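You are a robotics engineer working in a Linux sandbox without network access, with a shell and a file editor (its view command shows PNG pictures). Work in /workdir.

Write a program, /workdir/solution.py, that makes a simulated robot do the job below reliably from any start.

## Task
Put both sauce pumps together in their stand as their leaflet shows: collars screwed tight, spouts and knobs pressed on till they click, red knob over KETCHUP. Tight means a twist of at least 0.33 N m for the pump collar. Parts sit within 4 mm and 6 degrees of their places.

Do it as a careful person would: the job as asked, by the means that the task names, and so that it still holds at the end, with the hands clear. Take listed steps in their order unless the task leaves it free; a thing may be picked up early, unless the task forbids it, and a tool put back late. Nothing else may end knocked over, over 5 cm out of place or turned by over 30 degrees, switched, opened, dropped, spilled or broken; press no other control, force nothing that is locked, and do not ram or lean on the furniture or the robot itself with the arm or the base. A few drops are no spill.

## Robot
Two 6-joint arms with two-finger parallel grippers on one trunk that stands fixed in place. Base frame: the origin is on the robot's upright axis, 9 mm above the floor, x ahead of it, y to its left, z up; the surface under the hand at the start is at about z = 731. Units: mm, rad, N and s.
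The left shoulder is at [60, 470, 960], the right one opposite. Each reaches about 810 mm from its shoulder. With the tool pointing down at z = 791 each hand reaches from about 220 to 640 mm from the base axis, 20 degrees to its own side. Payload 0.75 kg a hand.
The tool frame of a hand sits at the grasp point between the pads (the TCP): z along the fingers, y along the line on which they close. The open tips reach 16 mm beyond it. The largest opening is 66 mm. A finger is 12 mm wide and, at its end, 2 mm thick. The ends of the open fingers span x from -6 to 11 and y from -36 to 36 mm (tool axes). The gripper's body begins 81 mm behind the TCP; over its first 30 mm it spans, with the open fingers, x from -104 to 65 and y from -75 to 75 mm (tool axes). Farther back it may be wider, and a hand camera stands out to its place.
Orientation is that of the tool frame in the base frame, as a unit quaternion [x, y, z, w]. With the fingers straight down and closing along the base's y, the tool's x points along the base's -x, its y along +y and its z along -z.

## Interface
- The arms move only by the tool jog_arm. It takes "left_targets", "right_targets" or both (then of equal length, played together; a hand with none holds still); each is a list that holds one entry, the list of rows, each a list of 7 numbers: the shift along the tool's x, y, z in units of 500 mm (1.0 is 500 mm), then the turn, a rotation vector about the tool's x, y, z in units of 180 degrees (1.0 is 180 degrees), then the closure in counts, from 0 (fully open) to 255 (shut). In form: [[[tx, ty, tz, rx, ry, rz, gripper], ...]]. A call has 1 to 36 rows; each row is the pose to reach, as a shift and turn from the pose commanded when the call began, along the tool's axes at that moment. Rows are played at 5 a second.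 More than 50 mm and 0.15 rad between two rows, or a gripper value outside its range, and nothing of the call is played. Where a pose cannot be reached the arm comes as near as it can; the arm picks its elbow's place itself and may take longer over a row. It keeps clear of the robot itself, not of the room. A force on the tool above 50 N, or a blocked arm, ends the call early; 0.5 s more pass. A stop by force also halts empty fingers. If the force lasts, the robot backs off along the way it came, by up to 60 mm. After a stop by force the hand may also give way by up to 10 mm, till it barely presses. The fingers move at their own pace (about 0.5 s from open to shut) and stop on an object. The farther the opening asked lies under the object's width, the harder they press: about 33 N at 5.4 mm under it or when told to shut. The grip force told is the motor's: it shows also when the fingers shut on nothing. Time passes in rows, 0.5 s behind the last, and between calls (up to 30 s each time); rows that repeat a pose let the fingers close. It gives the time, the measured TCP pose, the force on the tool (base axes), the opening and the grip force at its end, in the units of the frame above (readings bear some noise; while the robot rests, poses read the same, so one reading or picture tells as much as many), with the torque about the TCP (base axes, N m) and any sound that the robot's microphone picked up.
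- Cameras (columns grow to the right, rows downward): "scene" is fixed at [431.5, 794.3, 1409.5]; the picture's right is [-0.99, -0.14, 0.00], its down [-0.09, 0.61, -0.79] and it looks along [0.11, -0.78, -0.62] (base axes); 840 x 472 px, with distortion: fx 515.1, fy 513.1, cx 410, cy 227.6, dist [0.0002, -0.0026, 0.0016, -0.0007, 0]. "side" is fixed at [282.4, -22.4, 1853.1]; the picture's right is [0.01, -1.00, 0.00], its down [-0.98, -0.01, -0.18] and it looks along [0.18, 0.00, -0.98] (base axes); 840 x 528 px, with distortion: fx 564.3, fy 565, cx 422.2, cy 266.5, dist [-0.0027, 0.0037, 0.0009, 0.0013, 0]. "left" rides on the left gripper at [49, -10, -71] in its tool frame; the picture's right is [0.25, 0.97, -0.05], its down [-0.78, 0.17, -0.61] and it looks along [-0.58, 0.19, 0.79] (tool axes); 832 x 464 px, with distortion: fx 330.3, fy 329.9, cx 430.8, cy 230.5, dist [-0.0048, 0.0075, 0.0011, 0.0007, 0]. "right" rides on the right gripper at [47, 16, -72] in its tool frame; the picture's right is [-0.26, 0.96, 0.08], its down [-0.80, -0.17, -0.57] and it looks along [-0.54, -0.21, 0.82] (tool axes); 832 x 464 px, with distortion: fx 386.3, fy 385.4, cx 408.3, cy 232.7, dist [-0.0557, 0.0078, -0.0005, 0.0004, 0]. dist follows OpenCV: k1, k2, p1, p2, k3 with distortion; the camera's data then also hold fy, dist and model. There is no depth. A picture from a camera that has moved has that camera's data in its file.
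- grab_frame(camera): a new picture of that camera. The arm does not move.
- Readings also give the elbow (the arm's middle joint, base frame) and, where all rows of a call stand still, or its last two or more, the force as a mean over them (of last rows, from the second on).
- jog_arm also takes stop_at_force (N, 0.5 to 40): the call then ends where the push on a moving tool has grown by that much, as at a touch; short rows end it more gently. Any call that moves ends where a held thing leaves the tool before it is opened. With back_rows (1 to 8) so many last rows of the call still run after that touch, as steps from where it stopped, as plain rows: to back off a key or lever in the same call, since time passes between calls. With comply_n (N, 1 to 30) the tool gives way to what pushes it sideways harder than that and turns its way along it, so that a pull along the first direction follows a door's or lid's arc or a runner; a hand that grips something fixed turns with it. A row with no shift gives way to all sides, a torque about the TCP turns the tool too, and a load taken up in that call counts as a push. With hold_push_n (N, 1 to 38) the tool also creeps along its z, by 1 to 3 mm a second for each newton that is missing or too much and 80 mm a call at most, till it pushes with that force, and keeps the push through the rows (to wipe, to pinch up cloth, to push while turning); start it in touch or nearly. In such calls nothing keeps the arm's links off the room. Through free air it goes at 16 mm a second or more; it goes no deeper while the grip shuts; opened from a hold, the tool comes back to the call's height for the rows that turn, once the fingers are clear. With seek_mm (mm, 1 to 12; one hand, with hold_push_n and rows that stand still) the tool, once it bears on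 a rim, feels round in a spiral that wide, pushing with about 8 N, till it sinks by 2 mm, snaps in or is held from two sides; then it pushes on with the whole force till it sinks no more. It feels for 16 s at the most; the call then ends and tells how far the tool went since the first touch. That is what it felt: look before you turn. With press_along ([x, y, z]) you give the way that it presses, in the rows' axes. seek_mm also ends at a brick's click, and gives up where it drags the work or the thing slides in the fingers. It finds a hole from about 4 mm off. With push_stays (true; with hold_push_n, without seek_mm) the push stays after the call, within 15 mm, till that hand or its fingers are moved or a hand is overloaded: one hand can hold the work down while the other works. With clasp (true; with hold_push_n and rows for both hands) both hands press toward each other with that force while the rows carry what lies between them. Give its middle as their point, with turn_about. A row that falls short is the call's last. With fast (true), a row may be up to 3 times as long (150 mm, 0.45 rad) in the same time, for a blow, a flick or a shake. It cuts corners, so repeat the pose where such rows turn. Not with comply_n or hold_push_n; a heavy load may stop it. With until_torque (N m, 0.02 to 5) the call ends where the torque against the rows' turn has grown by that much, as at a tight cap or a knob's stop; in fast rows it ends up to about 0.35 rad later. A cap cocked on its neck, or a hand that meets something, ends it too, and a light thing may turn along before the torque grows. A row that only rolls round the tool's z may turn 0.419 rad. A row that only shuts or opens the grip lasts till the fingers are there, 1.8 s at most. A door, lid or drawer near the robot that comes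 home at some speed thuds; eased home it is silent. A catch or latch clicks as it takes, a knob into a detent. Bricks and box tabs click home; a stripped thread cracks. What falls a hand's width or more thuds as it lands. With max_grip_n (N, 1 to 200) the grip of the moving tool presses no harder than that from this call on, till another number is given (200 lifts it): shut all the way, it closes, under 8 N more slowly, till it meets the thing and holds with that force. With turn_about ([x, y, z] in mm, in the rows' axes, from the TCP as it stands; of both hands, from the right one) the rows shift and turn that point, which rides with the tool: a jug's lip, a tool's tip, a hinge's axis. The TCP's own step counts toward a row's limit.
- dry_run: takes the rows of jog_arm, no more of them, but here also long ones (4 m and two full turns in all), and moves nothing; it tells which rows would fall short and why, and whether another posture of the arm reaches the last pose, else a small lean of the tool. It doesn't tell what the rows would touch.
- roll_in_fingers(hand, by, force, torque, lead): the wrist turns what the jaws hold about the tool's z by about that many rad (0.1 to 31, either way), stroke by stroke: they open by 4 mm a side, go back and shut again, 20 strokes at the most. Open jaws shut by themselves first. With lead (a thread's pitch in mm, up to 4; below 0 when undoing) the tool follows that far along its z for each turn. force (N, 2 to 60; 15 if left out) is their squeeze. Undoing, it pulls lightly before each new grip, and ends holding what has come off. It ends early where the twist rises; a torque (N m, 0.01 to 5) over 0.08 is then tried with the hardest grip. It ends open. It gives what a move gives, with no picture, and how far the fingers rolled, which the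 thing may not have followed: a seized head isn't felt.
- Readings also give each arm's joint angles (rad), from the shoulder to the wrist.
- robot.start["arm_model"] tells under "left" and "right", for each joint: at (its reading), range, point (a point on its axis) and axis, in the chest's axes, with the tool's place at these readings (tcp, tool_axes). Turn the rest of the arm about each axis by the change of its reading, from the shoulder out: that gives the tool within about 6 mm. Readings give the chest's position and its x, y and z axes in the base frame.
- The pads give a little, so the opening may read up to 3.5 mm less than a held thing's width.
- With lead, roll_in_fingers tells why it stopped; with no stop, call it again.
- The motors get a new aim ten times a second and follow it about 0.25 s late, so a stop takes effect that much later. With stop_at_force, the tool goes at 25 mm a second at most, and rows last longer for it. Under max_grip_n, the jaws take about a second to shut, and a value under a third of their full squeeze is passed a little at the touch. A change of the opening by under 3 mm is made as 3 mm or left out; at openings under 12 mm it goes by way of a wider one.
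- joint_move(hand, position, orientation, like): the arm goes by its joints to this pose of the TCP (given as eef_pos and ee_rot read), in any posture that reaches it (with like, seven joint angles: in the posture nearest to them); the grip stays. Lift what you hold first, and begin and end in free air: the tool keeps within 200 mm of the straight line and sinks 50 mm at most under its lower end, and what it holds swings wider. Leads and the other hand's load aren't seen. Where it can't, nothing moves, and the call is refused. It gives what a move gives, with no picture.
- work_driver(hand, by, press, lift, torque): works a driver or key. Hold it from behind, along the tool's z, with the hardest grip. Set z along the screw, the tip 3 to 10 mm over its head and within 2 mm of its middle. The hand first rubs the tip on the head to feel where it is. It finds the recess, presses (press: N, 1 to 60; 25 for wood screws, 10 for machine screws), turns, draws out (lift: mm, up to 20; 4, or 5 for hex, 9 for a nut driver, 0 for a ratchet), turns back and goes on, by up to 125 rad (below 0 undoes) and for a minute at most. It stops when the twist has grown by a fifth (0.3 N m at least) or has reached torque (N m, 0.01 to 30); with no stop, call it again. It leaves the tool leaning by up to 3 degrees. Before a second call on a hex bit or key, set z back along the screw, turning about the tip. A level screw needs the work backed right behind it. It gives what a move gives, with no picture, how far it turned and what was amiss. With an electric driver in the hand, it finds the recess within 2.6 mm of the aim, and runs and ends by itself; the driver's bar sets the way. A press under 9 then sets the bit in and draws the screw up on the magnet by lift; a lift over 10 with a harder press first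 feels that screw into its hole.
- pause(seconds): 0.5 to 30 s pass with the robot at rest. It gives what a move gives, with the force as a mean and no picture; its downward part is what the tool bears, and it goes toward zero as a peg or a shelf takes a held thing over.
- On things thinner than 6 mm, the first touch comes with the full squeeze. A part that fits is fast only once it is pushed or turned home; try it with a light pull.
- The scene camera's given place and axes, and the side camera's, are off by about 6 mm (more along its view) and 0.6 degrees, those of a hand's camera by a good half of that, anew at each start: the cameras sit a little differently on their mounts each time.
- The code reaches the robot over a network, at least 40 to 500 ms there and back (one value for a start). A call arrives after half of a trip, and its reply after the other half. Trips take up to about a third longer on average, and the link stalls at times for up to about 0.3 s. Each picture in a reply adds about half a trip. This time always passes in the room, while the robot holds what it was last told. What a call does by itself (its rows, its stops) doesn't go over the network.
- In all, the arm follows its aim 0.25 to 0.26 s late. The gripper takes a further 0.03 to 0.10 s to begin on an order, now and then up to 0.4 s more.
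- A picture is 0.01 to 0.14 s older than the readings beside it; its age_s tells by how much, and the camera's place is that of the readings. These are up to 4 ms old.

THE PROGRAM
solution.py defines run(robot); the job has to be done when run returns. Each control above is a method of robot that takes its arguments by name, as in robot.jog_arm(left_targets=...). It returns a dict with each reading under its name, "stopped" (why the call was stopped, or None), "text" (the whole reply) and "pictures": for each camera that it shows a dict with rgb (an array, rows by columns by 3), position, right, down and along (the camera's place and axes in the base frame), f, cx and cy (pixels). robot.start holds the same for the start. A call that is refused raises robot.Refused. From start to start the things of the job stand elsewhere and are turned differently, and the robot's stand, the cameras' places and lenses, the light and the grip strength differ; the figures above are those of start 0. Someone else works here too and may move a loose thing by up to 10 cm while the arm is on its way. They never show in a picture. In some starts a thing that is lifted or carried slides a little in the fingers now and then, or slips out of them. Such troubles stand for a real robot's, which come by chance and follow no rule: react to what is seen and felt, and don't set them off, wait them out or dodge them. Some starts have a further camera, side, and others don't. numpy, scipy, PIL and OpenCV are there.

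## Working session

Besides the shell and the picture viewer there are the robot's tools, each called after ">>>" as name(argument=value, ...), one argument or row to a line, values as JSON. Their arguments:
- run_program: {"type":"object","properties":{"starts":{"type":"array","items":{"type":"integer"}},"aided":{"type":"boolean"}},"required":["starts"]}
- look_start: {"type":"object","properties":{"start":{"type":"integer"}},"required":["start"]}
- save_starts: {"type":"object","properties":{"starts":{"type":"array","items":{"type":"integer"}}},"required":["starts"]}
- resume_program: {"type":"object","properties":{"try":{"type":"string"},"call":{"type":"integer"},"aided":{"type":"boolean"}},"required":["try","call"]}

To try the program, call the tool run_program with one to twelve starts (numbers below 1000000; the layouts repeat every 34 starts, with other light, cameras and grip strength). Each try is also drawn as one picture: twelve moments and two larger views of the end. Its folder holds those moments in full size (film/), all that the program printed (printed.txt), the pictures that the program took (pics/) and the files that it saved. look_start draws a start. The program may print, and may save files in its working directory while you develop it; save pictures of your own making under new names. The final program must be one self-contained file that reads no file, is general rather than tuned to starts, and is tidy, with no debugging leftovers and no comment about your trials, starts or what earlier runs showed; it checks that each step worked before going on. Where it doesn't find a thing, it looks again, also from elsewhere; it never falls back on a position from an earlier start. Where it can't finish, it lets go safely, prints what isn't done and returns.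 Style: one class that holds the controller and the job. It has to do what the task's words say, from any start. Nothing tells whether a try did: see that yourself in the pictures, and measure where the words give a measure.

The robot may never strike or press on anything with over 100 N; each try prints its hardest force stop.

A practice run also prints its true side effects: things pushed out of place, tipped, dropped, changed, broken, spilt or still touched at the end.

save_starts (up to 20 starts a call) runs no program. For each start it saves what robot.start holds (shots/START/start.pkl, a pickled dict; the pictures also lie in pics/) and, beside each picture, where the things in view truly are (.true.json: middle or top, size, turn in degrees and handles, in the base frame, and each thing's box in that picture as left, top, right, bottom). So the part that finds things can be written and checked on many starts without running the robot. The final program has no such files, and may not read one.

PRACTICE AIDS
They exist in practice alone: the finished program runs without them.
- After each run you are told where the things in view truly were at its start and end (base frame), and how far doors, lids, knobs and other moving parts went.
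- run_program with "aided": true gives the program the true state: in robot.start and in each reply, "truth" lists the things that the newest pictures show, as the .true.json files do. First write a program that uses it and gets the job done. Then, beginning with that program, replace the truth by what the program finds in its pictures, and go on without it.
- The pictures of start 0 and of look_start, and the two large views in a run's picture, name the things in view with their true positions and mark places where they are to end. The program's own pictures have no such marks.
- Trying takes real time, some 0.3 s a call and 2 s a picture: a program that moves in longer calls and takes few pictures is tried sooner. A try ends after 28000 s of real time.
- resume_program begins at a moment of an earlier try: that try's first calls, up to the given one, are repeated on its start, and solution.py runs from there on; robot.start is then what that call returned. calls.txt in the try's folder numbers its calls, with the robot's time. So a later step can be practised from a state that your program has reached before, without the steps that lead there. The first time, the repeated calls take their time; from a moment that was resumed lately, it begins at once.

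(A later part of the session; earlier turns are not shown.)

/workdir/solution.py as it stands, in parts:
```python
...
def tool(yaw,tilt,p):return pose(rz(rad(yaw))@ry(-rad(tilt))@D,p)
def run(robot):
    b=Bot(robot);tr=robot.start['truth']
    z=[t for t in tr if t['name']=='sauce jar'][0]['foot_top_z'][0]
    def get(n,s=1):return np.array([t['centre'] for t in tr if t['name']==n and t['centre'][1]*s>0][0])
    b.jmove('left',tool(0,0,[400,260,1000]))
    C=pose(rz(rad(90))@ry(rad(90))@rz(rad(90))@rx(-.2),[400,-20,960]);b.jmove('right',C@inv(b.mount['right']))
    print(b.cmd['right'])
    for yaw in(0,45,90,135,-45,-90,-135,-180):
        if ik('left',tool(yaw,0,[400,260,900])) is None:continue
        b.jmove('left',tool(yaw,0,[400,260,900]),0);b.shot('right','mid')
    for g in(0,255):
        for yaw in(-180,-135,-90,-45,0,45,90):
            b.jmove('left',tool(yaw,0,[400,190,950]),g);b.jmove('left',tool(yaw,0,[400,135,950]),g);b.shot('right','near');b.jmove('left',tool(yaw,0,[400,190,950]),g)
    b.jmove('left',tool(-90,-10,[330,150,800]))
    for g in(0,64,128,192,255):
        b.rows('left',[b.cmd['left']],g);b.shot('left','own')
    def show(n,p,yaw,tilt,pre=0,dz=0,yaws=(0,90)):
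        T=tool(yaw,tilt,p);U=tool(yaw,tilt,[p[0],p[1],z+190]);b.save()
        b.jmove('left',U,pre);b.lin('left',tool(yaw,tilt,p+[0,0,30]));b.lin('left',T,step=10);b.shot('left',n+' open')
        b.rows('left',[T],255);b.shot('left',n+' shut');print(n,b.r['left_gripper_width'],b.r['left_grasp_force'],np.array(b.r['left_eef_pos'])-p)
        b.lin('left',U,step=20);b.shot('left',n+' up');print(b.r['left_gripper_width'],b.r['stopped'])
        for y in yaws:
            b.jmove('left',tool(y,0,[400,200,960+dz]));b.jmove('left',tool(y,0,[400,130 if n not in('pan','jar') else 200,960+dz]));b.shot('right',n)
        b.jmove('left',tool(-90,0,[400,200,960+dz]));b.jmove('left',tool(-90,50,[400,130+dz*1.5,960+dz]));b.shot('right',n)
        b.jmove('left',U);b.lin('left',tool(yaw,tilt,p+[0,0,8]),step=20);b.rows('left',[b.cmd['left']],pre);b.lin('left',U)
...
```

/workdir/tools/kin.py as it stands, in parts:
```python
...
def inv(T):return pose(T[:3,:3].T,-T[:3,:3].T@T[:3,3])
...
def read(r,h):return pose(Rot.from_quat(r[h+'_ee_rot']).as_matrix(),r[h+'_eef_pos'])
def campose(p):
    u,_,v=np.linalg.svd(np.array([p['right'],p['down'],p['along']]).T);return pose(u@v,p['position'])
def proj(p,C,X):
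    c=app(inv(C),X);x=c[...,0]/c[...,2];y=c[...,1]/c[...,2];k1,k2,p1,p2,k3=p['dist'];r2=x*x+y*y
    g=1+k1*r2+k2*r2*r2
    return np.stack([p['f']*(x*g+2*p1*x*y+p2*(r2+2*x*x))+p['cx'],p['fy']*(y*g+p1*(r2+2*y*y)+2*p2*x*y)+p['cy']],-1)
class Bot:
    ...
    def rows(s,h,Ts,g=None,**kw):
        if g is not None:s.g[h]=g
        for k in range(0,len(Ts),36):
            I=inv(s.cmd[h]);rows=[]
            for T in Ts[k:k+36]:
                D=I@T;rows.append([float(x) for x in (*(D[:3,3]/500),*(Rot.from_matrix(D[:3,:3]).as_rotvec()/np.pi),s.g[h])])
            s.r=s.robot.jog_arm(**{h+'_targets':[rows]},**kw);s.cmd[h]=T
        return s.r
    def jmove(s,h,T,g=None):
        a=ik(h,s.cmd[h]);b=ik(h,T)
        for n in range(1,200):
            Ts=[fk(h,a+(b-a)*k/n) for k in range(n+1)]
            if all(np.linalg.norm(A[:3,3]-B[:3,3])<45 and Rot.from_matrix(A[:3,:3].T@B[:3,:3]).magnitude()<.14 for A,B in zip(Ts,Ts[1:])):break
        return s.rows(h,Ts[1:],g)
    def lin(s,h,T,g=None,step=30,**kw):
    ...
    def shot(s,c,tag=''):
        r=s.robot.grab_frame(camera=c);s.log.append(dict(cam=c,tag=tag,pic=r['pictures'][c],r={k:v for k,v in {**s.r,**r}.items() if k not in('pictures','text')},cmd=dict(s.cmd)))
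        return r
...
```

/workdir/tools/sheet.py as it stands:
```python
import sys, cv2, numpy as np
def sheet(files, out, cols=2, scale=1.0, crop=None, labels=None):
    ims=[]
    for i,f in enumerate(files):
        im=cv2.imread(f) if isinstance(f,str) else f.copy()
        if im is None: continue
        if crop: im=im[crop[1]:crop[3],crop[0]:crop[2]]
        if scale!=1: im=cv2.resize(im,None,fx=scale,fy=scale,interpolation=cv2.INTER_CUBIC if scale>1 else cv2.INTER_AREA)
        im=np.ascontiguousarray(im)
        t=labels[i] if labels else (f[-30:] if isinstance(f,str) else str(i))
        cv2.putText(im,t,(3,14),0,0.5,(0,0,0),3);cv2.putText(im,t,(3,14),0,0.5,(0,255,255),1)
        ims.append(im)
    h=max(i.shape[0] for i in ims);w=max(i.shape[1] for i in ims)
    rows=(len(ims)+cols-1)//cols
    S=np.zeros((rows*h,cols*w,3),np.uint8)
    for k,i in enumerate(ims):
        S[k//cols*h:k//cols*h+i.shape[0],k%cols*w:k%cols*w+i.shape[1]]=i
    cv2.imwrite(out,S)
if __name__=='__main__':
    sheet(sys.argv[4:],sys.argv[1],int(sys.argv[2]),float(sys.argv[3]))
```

```bash
cd /workdir && python3 - <<'EOF'
s=open('/workdir/tools/kin.py').read()
s=s.replace("""**kw);s.cmd[h]=T
""","""**kw);s.cmd[h]=T
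            if s.r['stopped'] or np.linalg.norm(read(s.r,h)[:3,3]-T[:3,3])>18:
                print('STOP',s.r['stopped'],[l for l in s.r['text'].split('\\n') if not l.startswith(('left_','right_','chest','time'))],s.r[h+'_eef_pos']);s.cmd[h]=read(s.r,h);break
""")
open('/workdir/tools/kin.py','w').write(s)
s=open('/workdir/solution.py').read()
a=s.index("    for yaw in(0,45");b=s.index("    def show(")
s=s[:a]+'''    b.jmove('left',tool(90,0,[400,190,950]));b.jmove('left',tool(-90,-10,[330,150,800]))
    b.jmove('left',tool(-90,0,[350,300,900]));b.jmove('left',tool(0,-25,[380,510,800]))
    for g in(0,64,128,192,255):
        b.rows('left',[b.cmd['left']],g);b.shot('left','own')
    b.jmove('left',tool(0,0,[400,450,950]))
'''+s[b:]
s=s.replace("    print(b.cmd['right'])\n","")
open('/workdir/solution.py','w').write(s)
EOF
```

```text
(no output)
```

>>> run_program(
  starts=[6],
  aided=true,
)

```text
start 6: the program ran to its end; ended at 160 s after 98 calls; force stops 0; side effects: none; picture: runs/009_start6/film.png
truly, at the start (base frame, mm): drip pan middle [424.0, 214.0, 766.0], turned 90.0 degrees; drip grate middle [436.0, -268.0, 767.0], turned 77.0 degrees; pump barrel middle [545.0, 140.0, 806.0], turned 100.0 degrees; valve ball middle [410.0, 27.0, 767.0], turned 162.0 degrees; pump spring middle [559.0, 247.0, 784.0], turned -17.0 degrees; pump plunger middle [544.0, 204.0, 795.0], turned 65.0 degrees; sauce jar middle [631.0, 181.0, 805.0], turned 167.0 degrees; pump lid middle [638.0, 308.0, 772.0], turned -97.0 degrees; pump barrel middle [550.0, -204.0, 806.0], turned 112.0 degrees; valve ball middle [468.0, -417.0, 767.0], turned 115.0 degrees; pump spring middle [518.0, -342.0, 784.0], turned 156.0 degrees; pump plunger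 middle [563.0, -291.0, 795.0], turned 161.0 degrees; sauce jar middle [636.0, -216.0, 805.0], turned -3.0 degrees; pump lid middle [644.0, -376.0, 772.0], turned 83.0 degrees; pump collar middle [484.0, 149.0, 772.0], turned -149.0 degrees; pump spout middle [520.0, 336.0, 787.0], turned -89.0 degrees
truly, at the end (base frame, mm): drip pan middle [433.0, 211.0, 766.0], turned 90.0 degrees; drip grate middle [436.0, -268.0, 767.0], turned 77.0 degrees; pump barrel middle [508.0, 151.0, 799.0], turned 70.0 degrees; valve ball middle [410.0, 27.0, 767.0], turned 162.0 degrees; pump spring middle [559.0, 247.0, 784.0], turned -17.0 degrees; pump plunger middle [544.0, 204.0, 795.0], turned 65.0 degrees; sauce jar middle [638.0, 181.0, 805.0], turned 166.0 degrees; pump lid middle [638.0, 308.0, 772.0], turned -97.0 degrees; pump barrel middle [550.0, -204.0, 806.0], turned 112.0 degrees; valve ball middle [468.0, -417.0, 767.0], turned 115.0 degrees; pump spring middle [518.0, -342.0, 784.0], turned 156.0 degrees; pump plunger middle [563.0, -291.0, 795.0], turned 161.0 degrees; sauce jar middle [636.0, -216.0, 805.0], turned -3.0 degrees; pump lid middle [644.0, -376.0, 772.0], turned 83.0 degrees; pump collar middle [484.0, 149.0, 772.0], turned -149.0 degrees; pump spout middle [520.0, 332.0, 787.0], turned -81.0 degrees
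STOP stopped in row 23 (left hand): the arm was blocked (hand on the other arm); the commanded pose is now the measured one ["left joints allow a turn about the tool's z of: [2.793, -3.316]", 'stops so far: 1', 'stopped in row 23 (left hand): the arm was blocked (hand on the other arm); the commanded pose is now the measured one'] [389.7, 187.5, 824.9]
spout 0.0 23.9 [ 2.4 -2.6 12.7]
0.0 None
barrel 32.3 32.2 [ 3.7 -3.9 16.3]
32.3 None
STOP None ["left joints allow a turn about the tool's z of: [3.142, -2.967]", 'stops so far: 1'] [553.3, 136.3, 891.7]
STOP None ["left joints allow a turn about the tool's z of: [3.142, -2.967]", 'stops so far: 1'] [537.4, 146.7, 912.0]
STOP None ["left joints allow a turn about the tool's z of: [2.094, -4.014]", 'stops so far: 1'] [430.7, 209.0, 828.7]
pan 51.3 33.0 [-0.4 -1.7 -1.8]
STOP None ["left joints allow a turn about the tool's z of: [2.094, -4.014]", 'stops so far: 1'] [420.2, 215.2, 931.4]
51.3 None
STOP None ["left joints allow a turn about the tool's z of: [2.094, -4.014]", 'stops so far: 1'] [432.3, 209.9, 804.8]
jar 2.0 33.3 [-1.3 -0.6 -4.8]
STOP None ["left joints allow a turn about the tool's z of: [3.142, -2.793]", 'stops so far: 1'] [636.1, 228.6, 917.7]
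2.0 None
STOP None ["left joints allow a turn about the tool's z of: [3.142, -2.793]", 'stops so far: 1'] [641.0, 228.3, 967.6]
28
```

```bash
cd /workdir && sed -i "s/if s.r\['stopped'\] or np.linalg.norm(read(s.r,h)\[:3,3\]-T\[:3,3\])>18:/if s.r['stopped']:/; s/return s.rows(h,Ts\[1:\],g)/return s.rows(h,Ts[1:]+Ts[-1:]*4,g)/" tools/kin.py
python3 - <<'EOF'
import sys,glob; sys.path.insert(0,'tools')
import pickle,cv2,numpy as np
from sheet import sheet
L=pickle.load(open('runs/009_start6/log.pkl','rb'))
S=[(i,e) for i,e in enumerate(L) if (e['cam']=='right' and e['tag']!='spout') or i in(0,2,4) or e['tag'] in('jar up','pan up','barrel up')]
sheet([e['pic']['rgb'][::-1,::-1,::-1] for i,e in S],'v/a.png',4,0.58,labels=[f"{i} {e['tag']}" for i,e in S])
EOF
```

```text
(no output)
```

View /workdir/v/a.png

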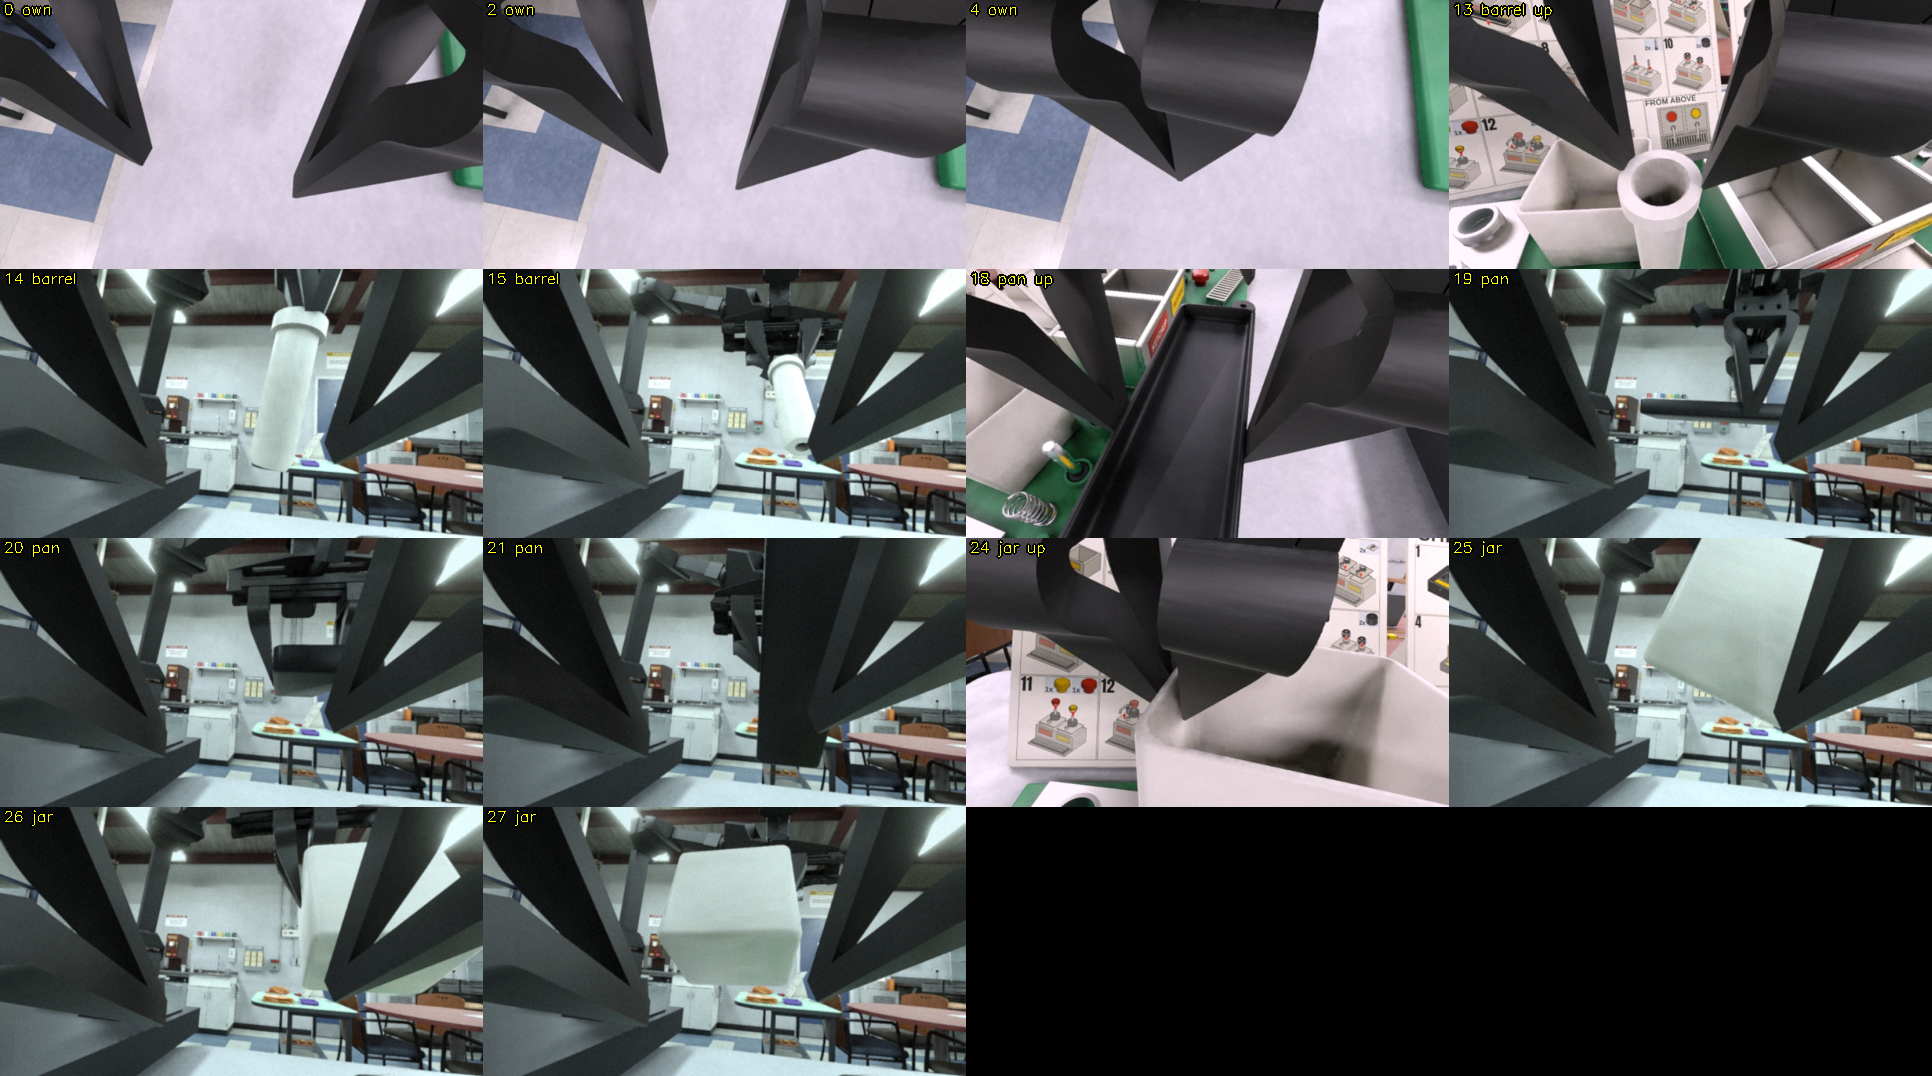

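```bash
cd /workdir && cat > tools/zoom.py <<'EOF'
import cv2,numpy as np
def zoom(rgb,x0,y0,x1,y1,s,gamma=1,step=20,flip=False,draw=None):
    im=rgb[y0:y1,x0:x1,::-1]
    im=(255*(im/255)**gamma).astype('u1')
    im=cv2.resize(im,None,fx=s,fy=s,interpolation=cv2.INTER_CUBIC)
    if flip:im=np.ascontiguousarray(im[::-1,::-1])
    H,W=im.shape[:2]
    def m(p):
        q=(np.asarray(p,float)-[x0,y0]+.5)*s-.5
        return [W-1,H-1]-q if flip else q
    if draw:draw(im,m)
    if step:
        for x in range(-(-x0//step)*step,x1,step):
            u=int(m([x,0])[0]);cv2.putText(im,str(x),(u-12,10),0,.35,(0,0,255),1)
            for y in range(-(-y0//step)*step,y1,step):
                v=int(m([0,y])[1]);cv2.drawMarker(im,(u,v),(0,0,255),0,4)
        for y in range(-(-y0//step)*step,y1,step):cv2.putText(im,str(y),(0,int(m([0,y])[1])+4),0,.35,(0,0,255),1)
    return im
EOF
python3 - <<'EOF'
import sys; sys.path.insert(0,'tools')
from kin import *
import cv2
from sheet import sheet
from zoom import zoom
L=pickle.load(open('runs/008_start6/log.pkl','rb'))
sheet([zoom(L[i]['pic']['rgb'],230,0,570,400,1.85,.55,flip=True) for i in(8,10,12,14,19,21)],'v/a.png',3,labels='8 10 12 14 19 21'.split())
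EOF
```

```text
(no output)
```

View /workdir/v/a.png

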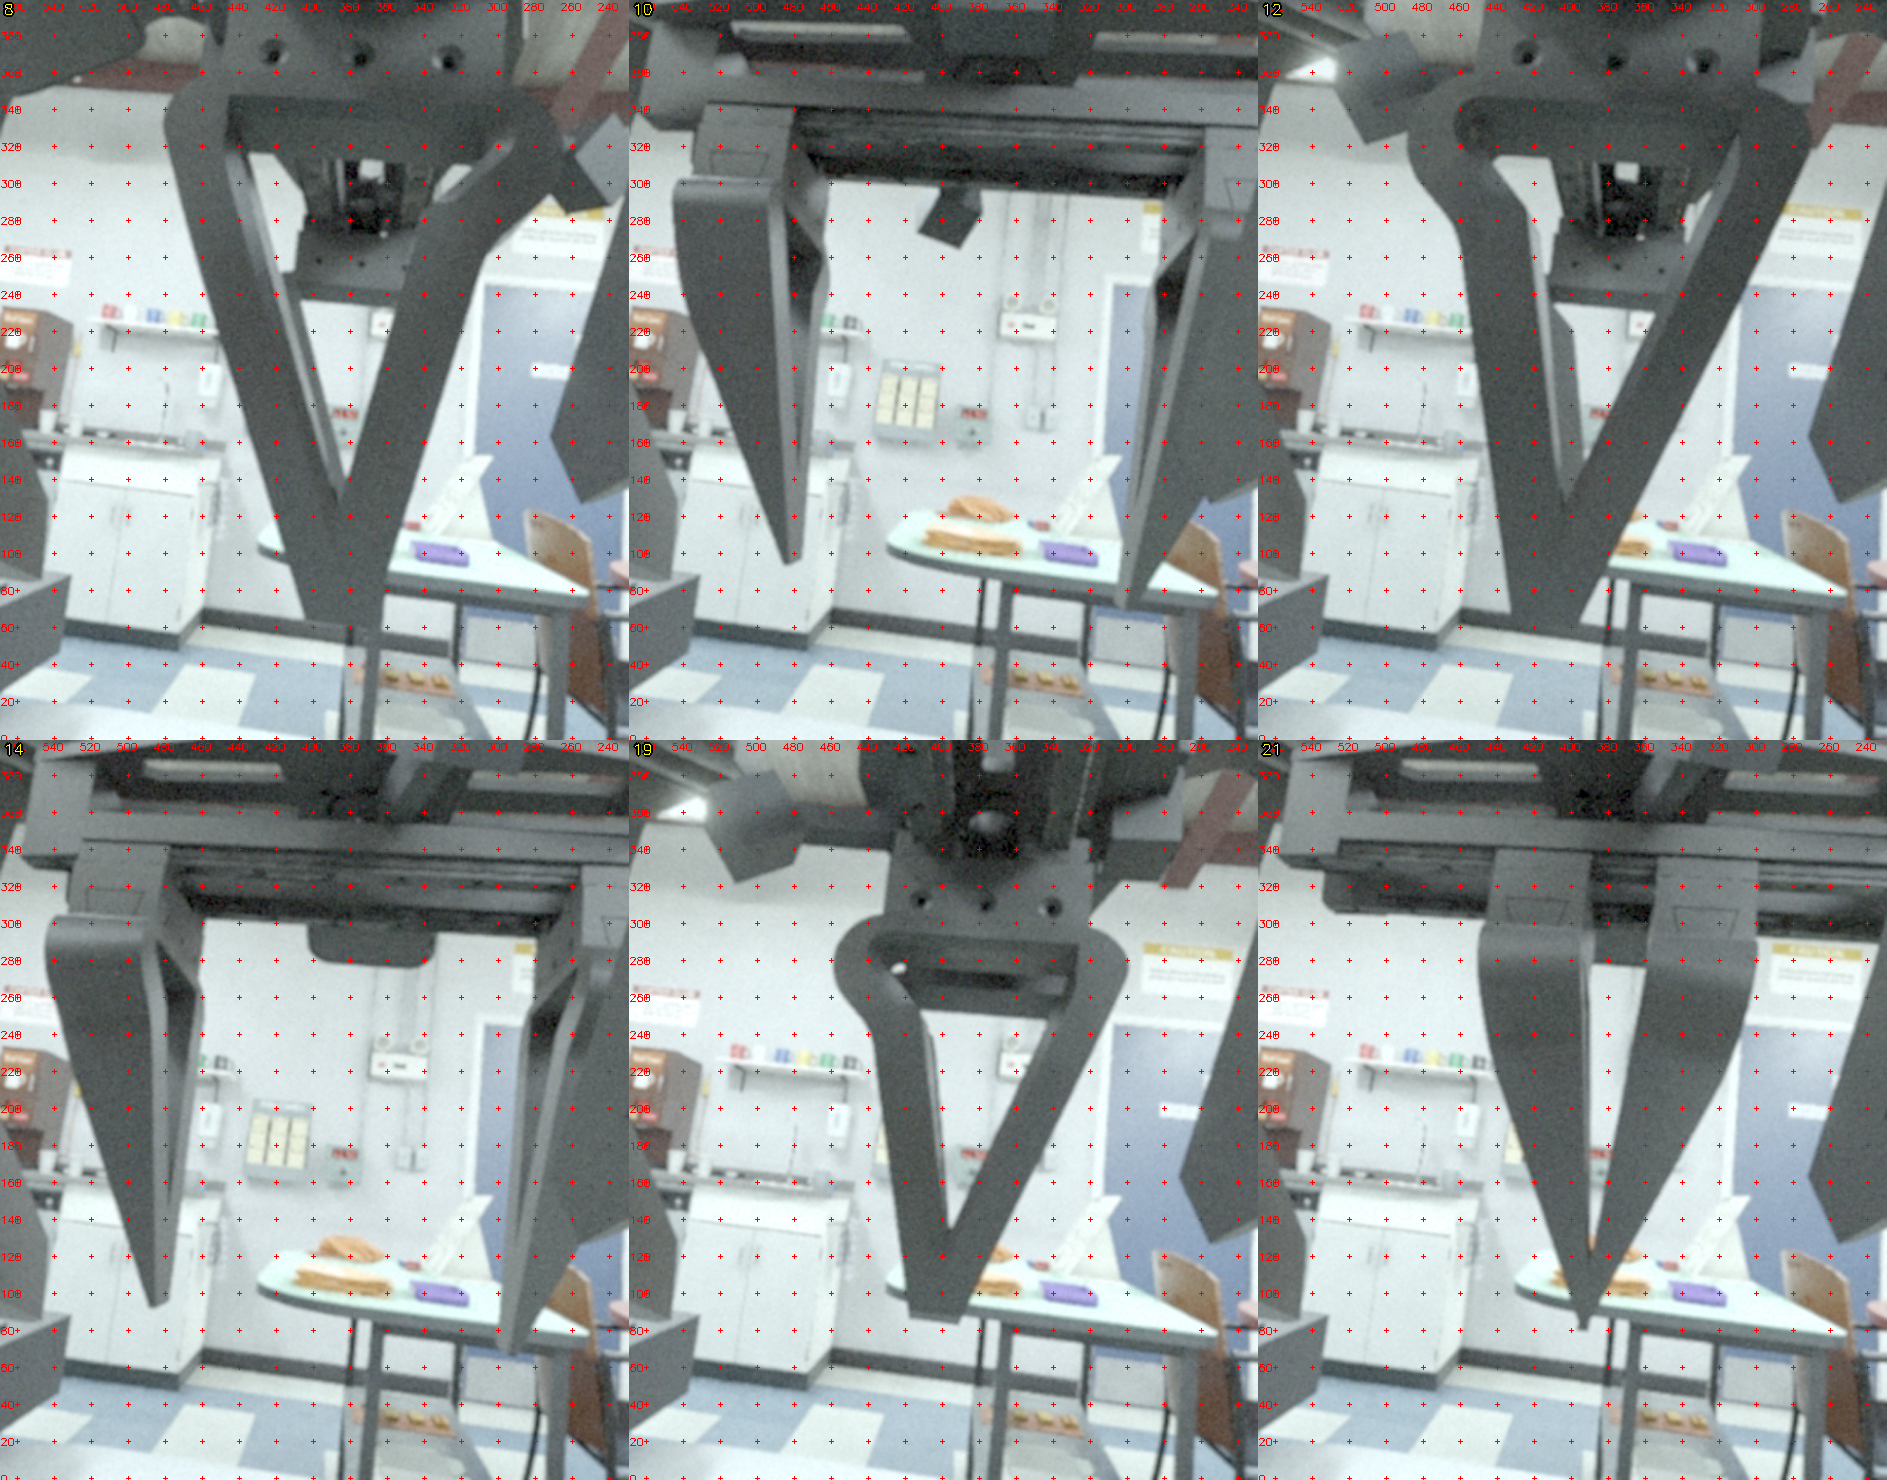

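```bash
cd /workdir && python3 - <<'EOF'
import sys; sys.path.insert(0,'tools')
from kin import *
import cv2
from sheet import sheet
np.set_printoptions(precision=1,suppress=True,linewidth=200)
L=pickle.load(open('runs/008_start6/log.pkl','rb'))
def rect(e,axis,val,ur,vr,s):
    p=e['pic'];C=inv(read(e['r'],'left'))@campose(p)
    U,V=np.meshgrid(np.arange(ur[0],ur[1],1/s),np.arange(vr[0],vr[1],1/s))
    X=np.stack([U,np.full_like(U,val),V] if axis==1 else [np.full_like(U,val),U,V],-1)
    uv=proj(p,C,X).astype('f');im=cv2.remap((255*(p['rgb'][...,::-1]/255)**.55).astype('u1'),uv[...,0],uv[...,1],cv2.INTER_CUBIC)
    for u in range(ur[0],ur[1],20):
        cv2.putText(im,str(u),(int((u-ur[0])*s)-8,10),0,.35,(0,0,255),1)
        for v in range(vr[0],vr[1],20):cv2.drawMarker(im,(int((u-ur[0])*s),int((v-vr[0])*s)),(0,0,255),0,5)
    for v in range(vr[0],vr[1],20):cv2.putText(im,str(v),(0,int((v-vr[0])*s)+4),0,.35,(0,0,255),1)
    return im
sheet([rect(L[0],1,0,(-120,120),(-280,40),2),rect(L[7],1,0,(-120,120),(-280,40),2),rect(L[2],0,0,(-120,120),(-280,40),2),rect(L[5],0,0,(-120,120),(-280,40),2)],'v/a.png',4)
def bp(e,pts,axis,val):
    p=e['pic'];C=inv(read(e['r'],'left'))@campose(p)
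    n=cv2.undistortPoints(np.array(pts,'f')[:,None],np.array([[p['f'],0,p['cx']],[0,p['fy'],p['cy']],[0,0,1]]),p['dist'])[:,0]
    d=np.c_[n,np.ones(len(n))]@C[:3,:3].T;return C[:3,3]+d*((np.array(val)-C[axis,3])/d[:,axis])[:,None]
print(bp(L[19],[(417,88),(390,84),(437,243),(450,260),(458,278),(446,298),(428,306),(318,298),(304,290),(299,275),(306,255),(396,135),(409,250),(422,272),(440,290),(326,288),(328,262),(428,340),(322,335)],1,[-1,-1,-18,-22,-22,-22,-22,-22,-22,-22,-22,-5,-15,-22,-22,-22,-20,-22,-22]).tolist().__repr__().replace(' ','')[:0])
print(bp(L[19],[(417,88),(390,84),(437,243),(450,260),(458,278),(446,298),(428,306),(318,298),(304,290),(299,275),(306,255),(396,135),(409,250),(422,272),(440,290),(326,288),(328,262),(428,340),(322,335)],1,[-1,-1,-18,-22,-22,-22,-22,-22,-22,-22,-22,-5,-15,-22,-22,-22,-20,-22,-22]).T)
print(bp(L[21],[(396,80),(391,80),(449,260),(449,295),(395,295),(392,240),(357,290),(361,240),(301,290),(303,250)],0,[4,4,25,28,28,18,28,18,28,25]).T)
EOF
```

```text
[[  2.9  -7.7  10.2  14.8  17.9  13.5   6.7 -35.1 -40.2 -41.7 -38.6  -5.4  -0.5   4.4  11.2 -31.9 -31.1   6.8 -34.3]
 [ -1.   -1.  -18.  -22.  -22.  -22.  -22.  -22.  -22.  -22.  -22.   -5.  -15.  -22.  -22.  -22.  -20.  -22.  -22. ]
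 [ 15.7  17.2 -43.1 -48.7 -55.7 -63.7 -66.9 -63.3 -60.1 -54.2 -46.4  -2.5 -46.6 -53.3 -60.4 -59.4 -49.8 -81.  -78.5]]
[[  4.    4.   25.   28.   28.   18.   28.   18.   28.   25. ]
 [ -4.6  -6.5  14.7  14.6  -5.   -6.3 -18.7 -18.1 -38.9 -38.2]
 [ 17.8  17.8 -48.  -60.4 -60.2 -42.1 -58.2 -42.  -58.1 -44. ]]
```

View /workdir/v/a.png

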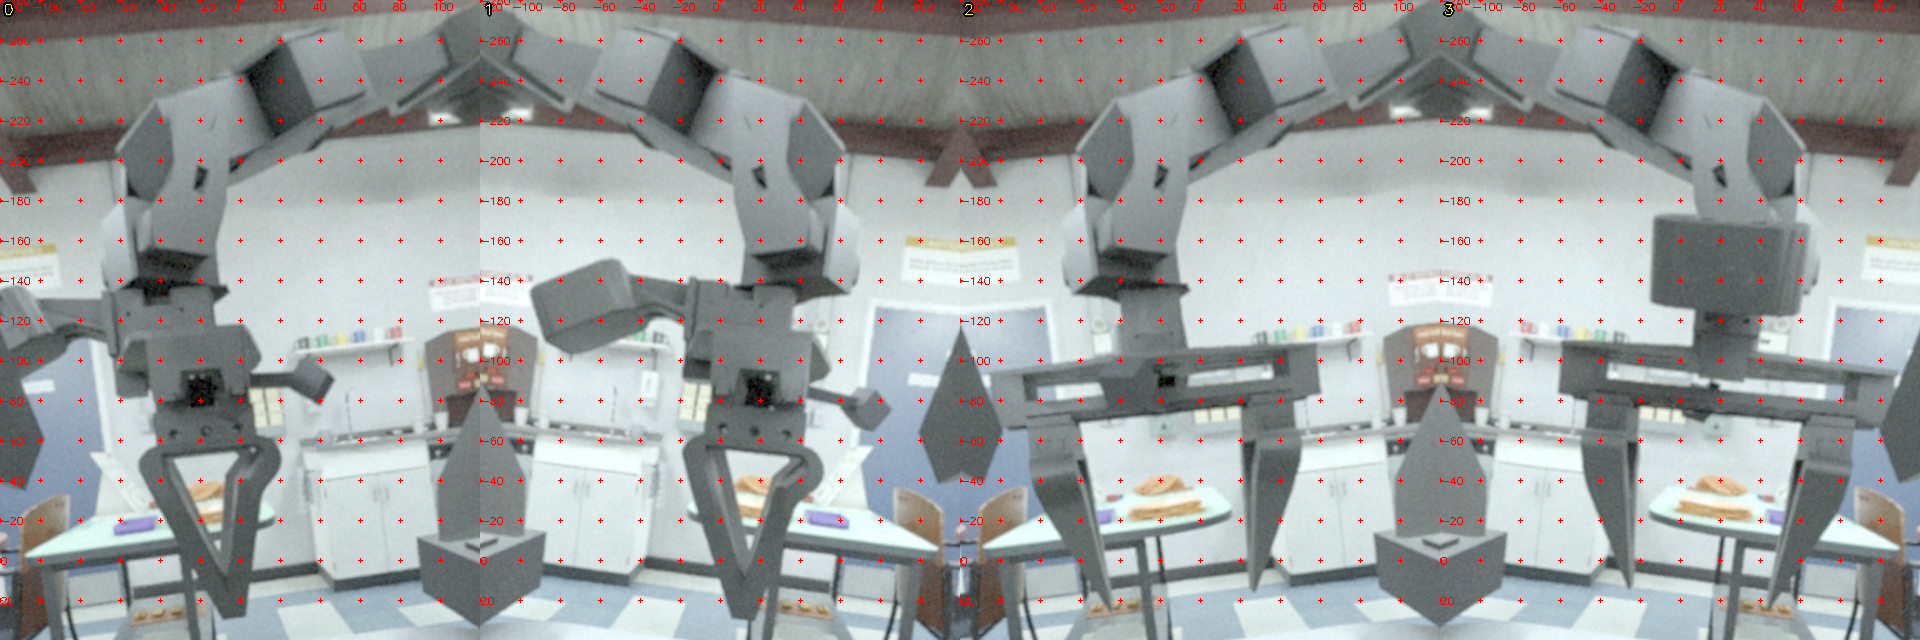

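```bash
cd /workdir && python3 - <<'EOF'
import sys; sys.path.insert(0,'tools')
from kin import *
import cv2,json,glob
from sheet import sheet
S={}
for s in range(34):
    for t in json.load(open(f'shots/{s}/pics/000_side.true.json'))['things']:S.setdefault(t['name'],{})[s]=t['size']
tot=np.array([sum(sum(S[n][s]) for n in S if len(S[n])==34) for s in range(34)])
sc=tot/tot.mean()*np.mean([S['pump lid'][s][1] for s in range(34)])/100
print(np.round(sc,4).tolist());json.dump(sc.tolist(),open('tools/scales.json','w'))
for n in S:print(n,np.mean([np.array(v)/sc[s] for s,v in S[n].items()],0).round(2))
L=pickle.load(open('runs/006_start6/log.pkl','rb'));M=pickle.load(open('runs/006_start3/log.pkl','rb'))
G=[(f'6:{i}',e) for i,e in enumerate(L) if e['tag']=='drip grate']+[(f'3:{i}',e) for i,e in enumerate(M) if e['tag'] in('drip grate','tray')][:6]
sheet([e['pic']['rgb'][:330,100:730,::-1][::-1,::-1] for i,e in G],'v/a.png',3,labels=[i for i,e in G])
EOF
```

```text
[0.9851, 0.9966, 1.0106, 0.9736, 0.9887, 1.0379, 1.0215, 0.9802, 0.9881, 0.9802, 0.9972, 0.9972, 1.0197, 1.0027, 0.9778, 0.9736, 1.016, 0.9717, 1.016, 1.0403, 1.0057, 0.9681, 0.9754, 0.9778, 0.9984, 1.0233, 0.9802, 0.9924, 1.0179, 0.9796, 1.0185, 1.013, 1.033, 1.0118]
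drip pan [192.29  50.99  13.45]
drip grate [181.66  41.33  15.39]
pump barrel [33.68 33.68 91.32]
valve ball [15.39 15.39 15.39]
pump spring [19.58 18.6  48.13]
pump plunger [19.75 19.75 70.21]
sauce jar [86.52 96.06 88.46]
pump lid [ 90.34 100.    24.05]
pump collar [47.16 47.16 25.47]
pump spout [16.37 73.68 56.31]
red pump knob [40.31 40.31 29.22]
```

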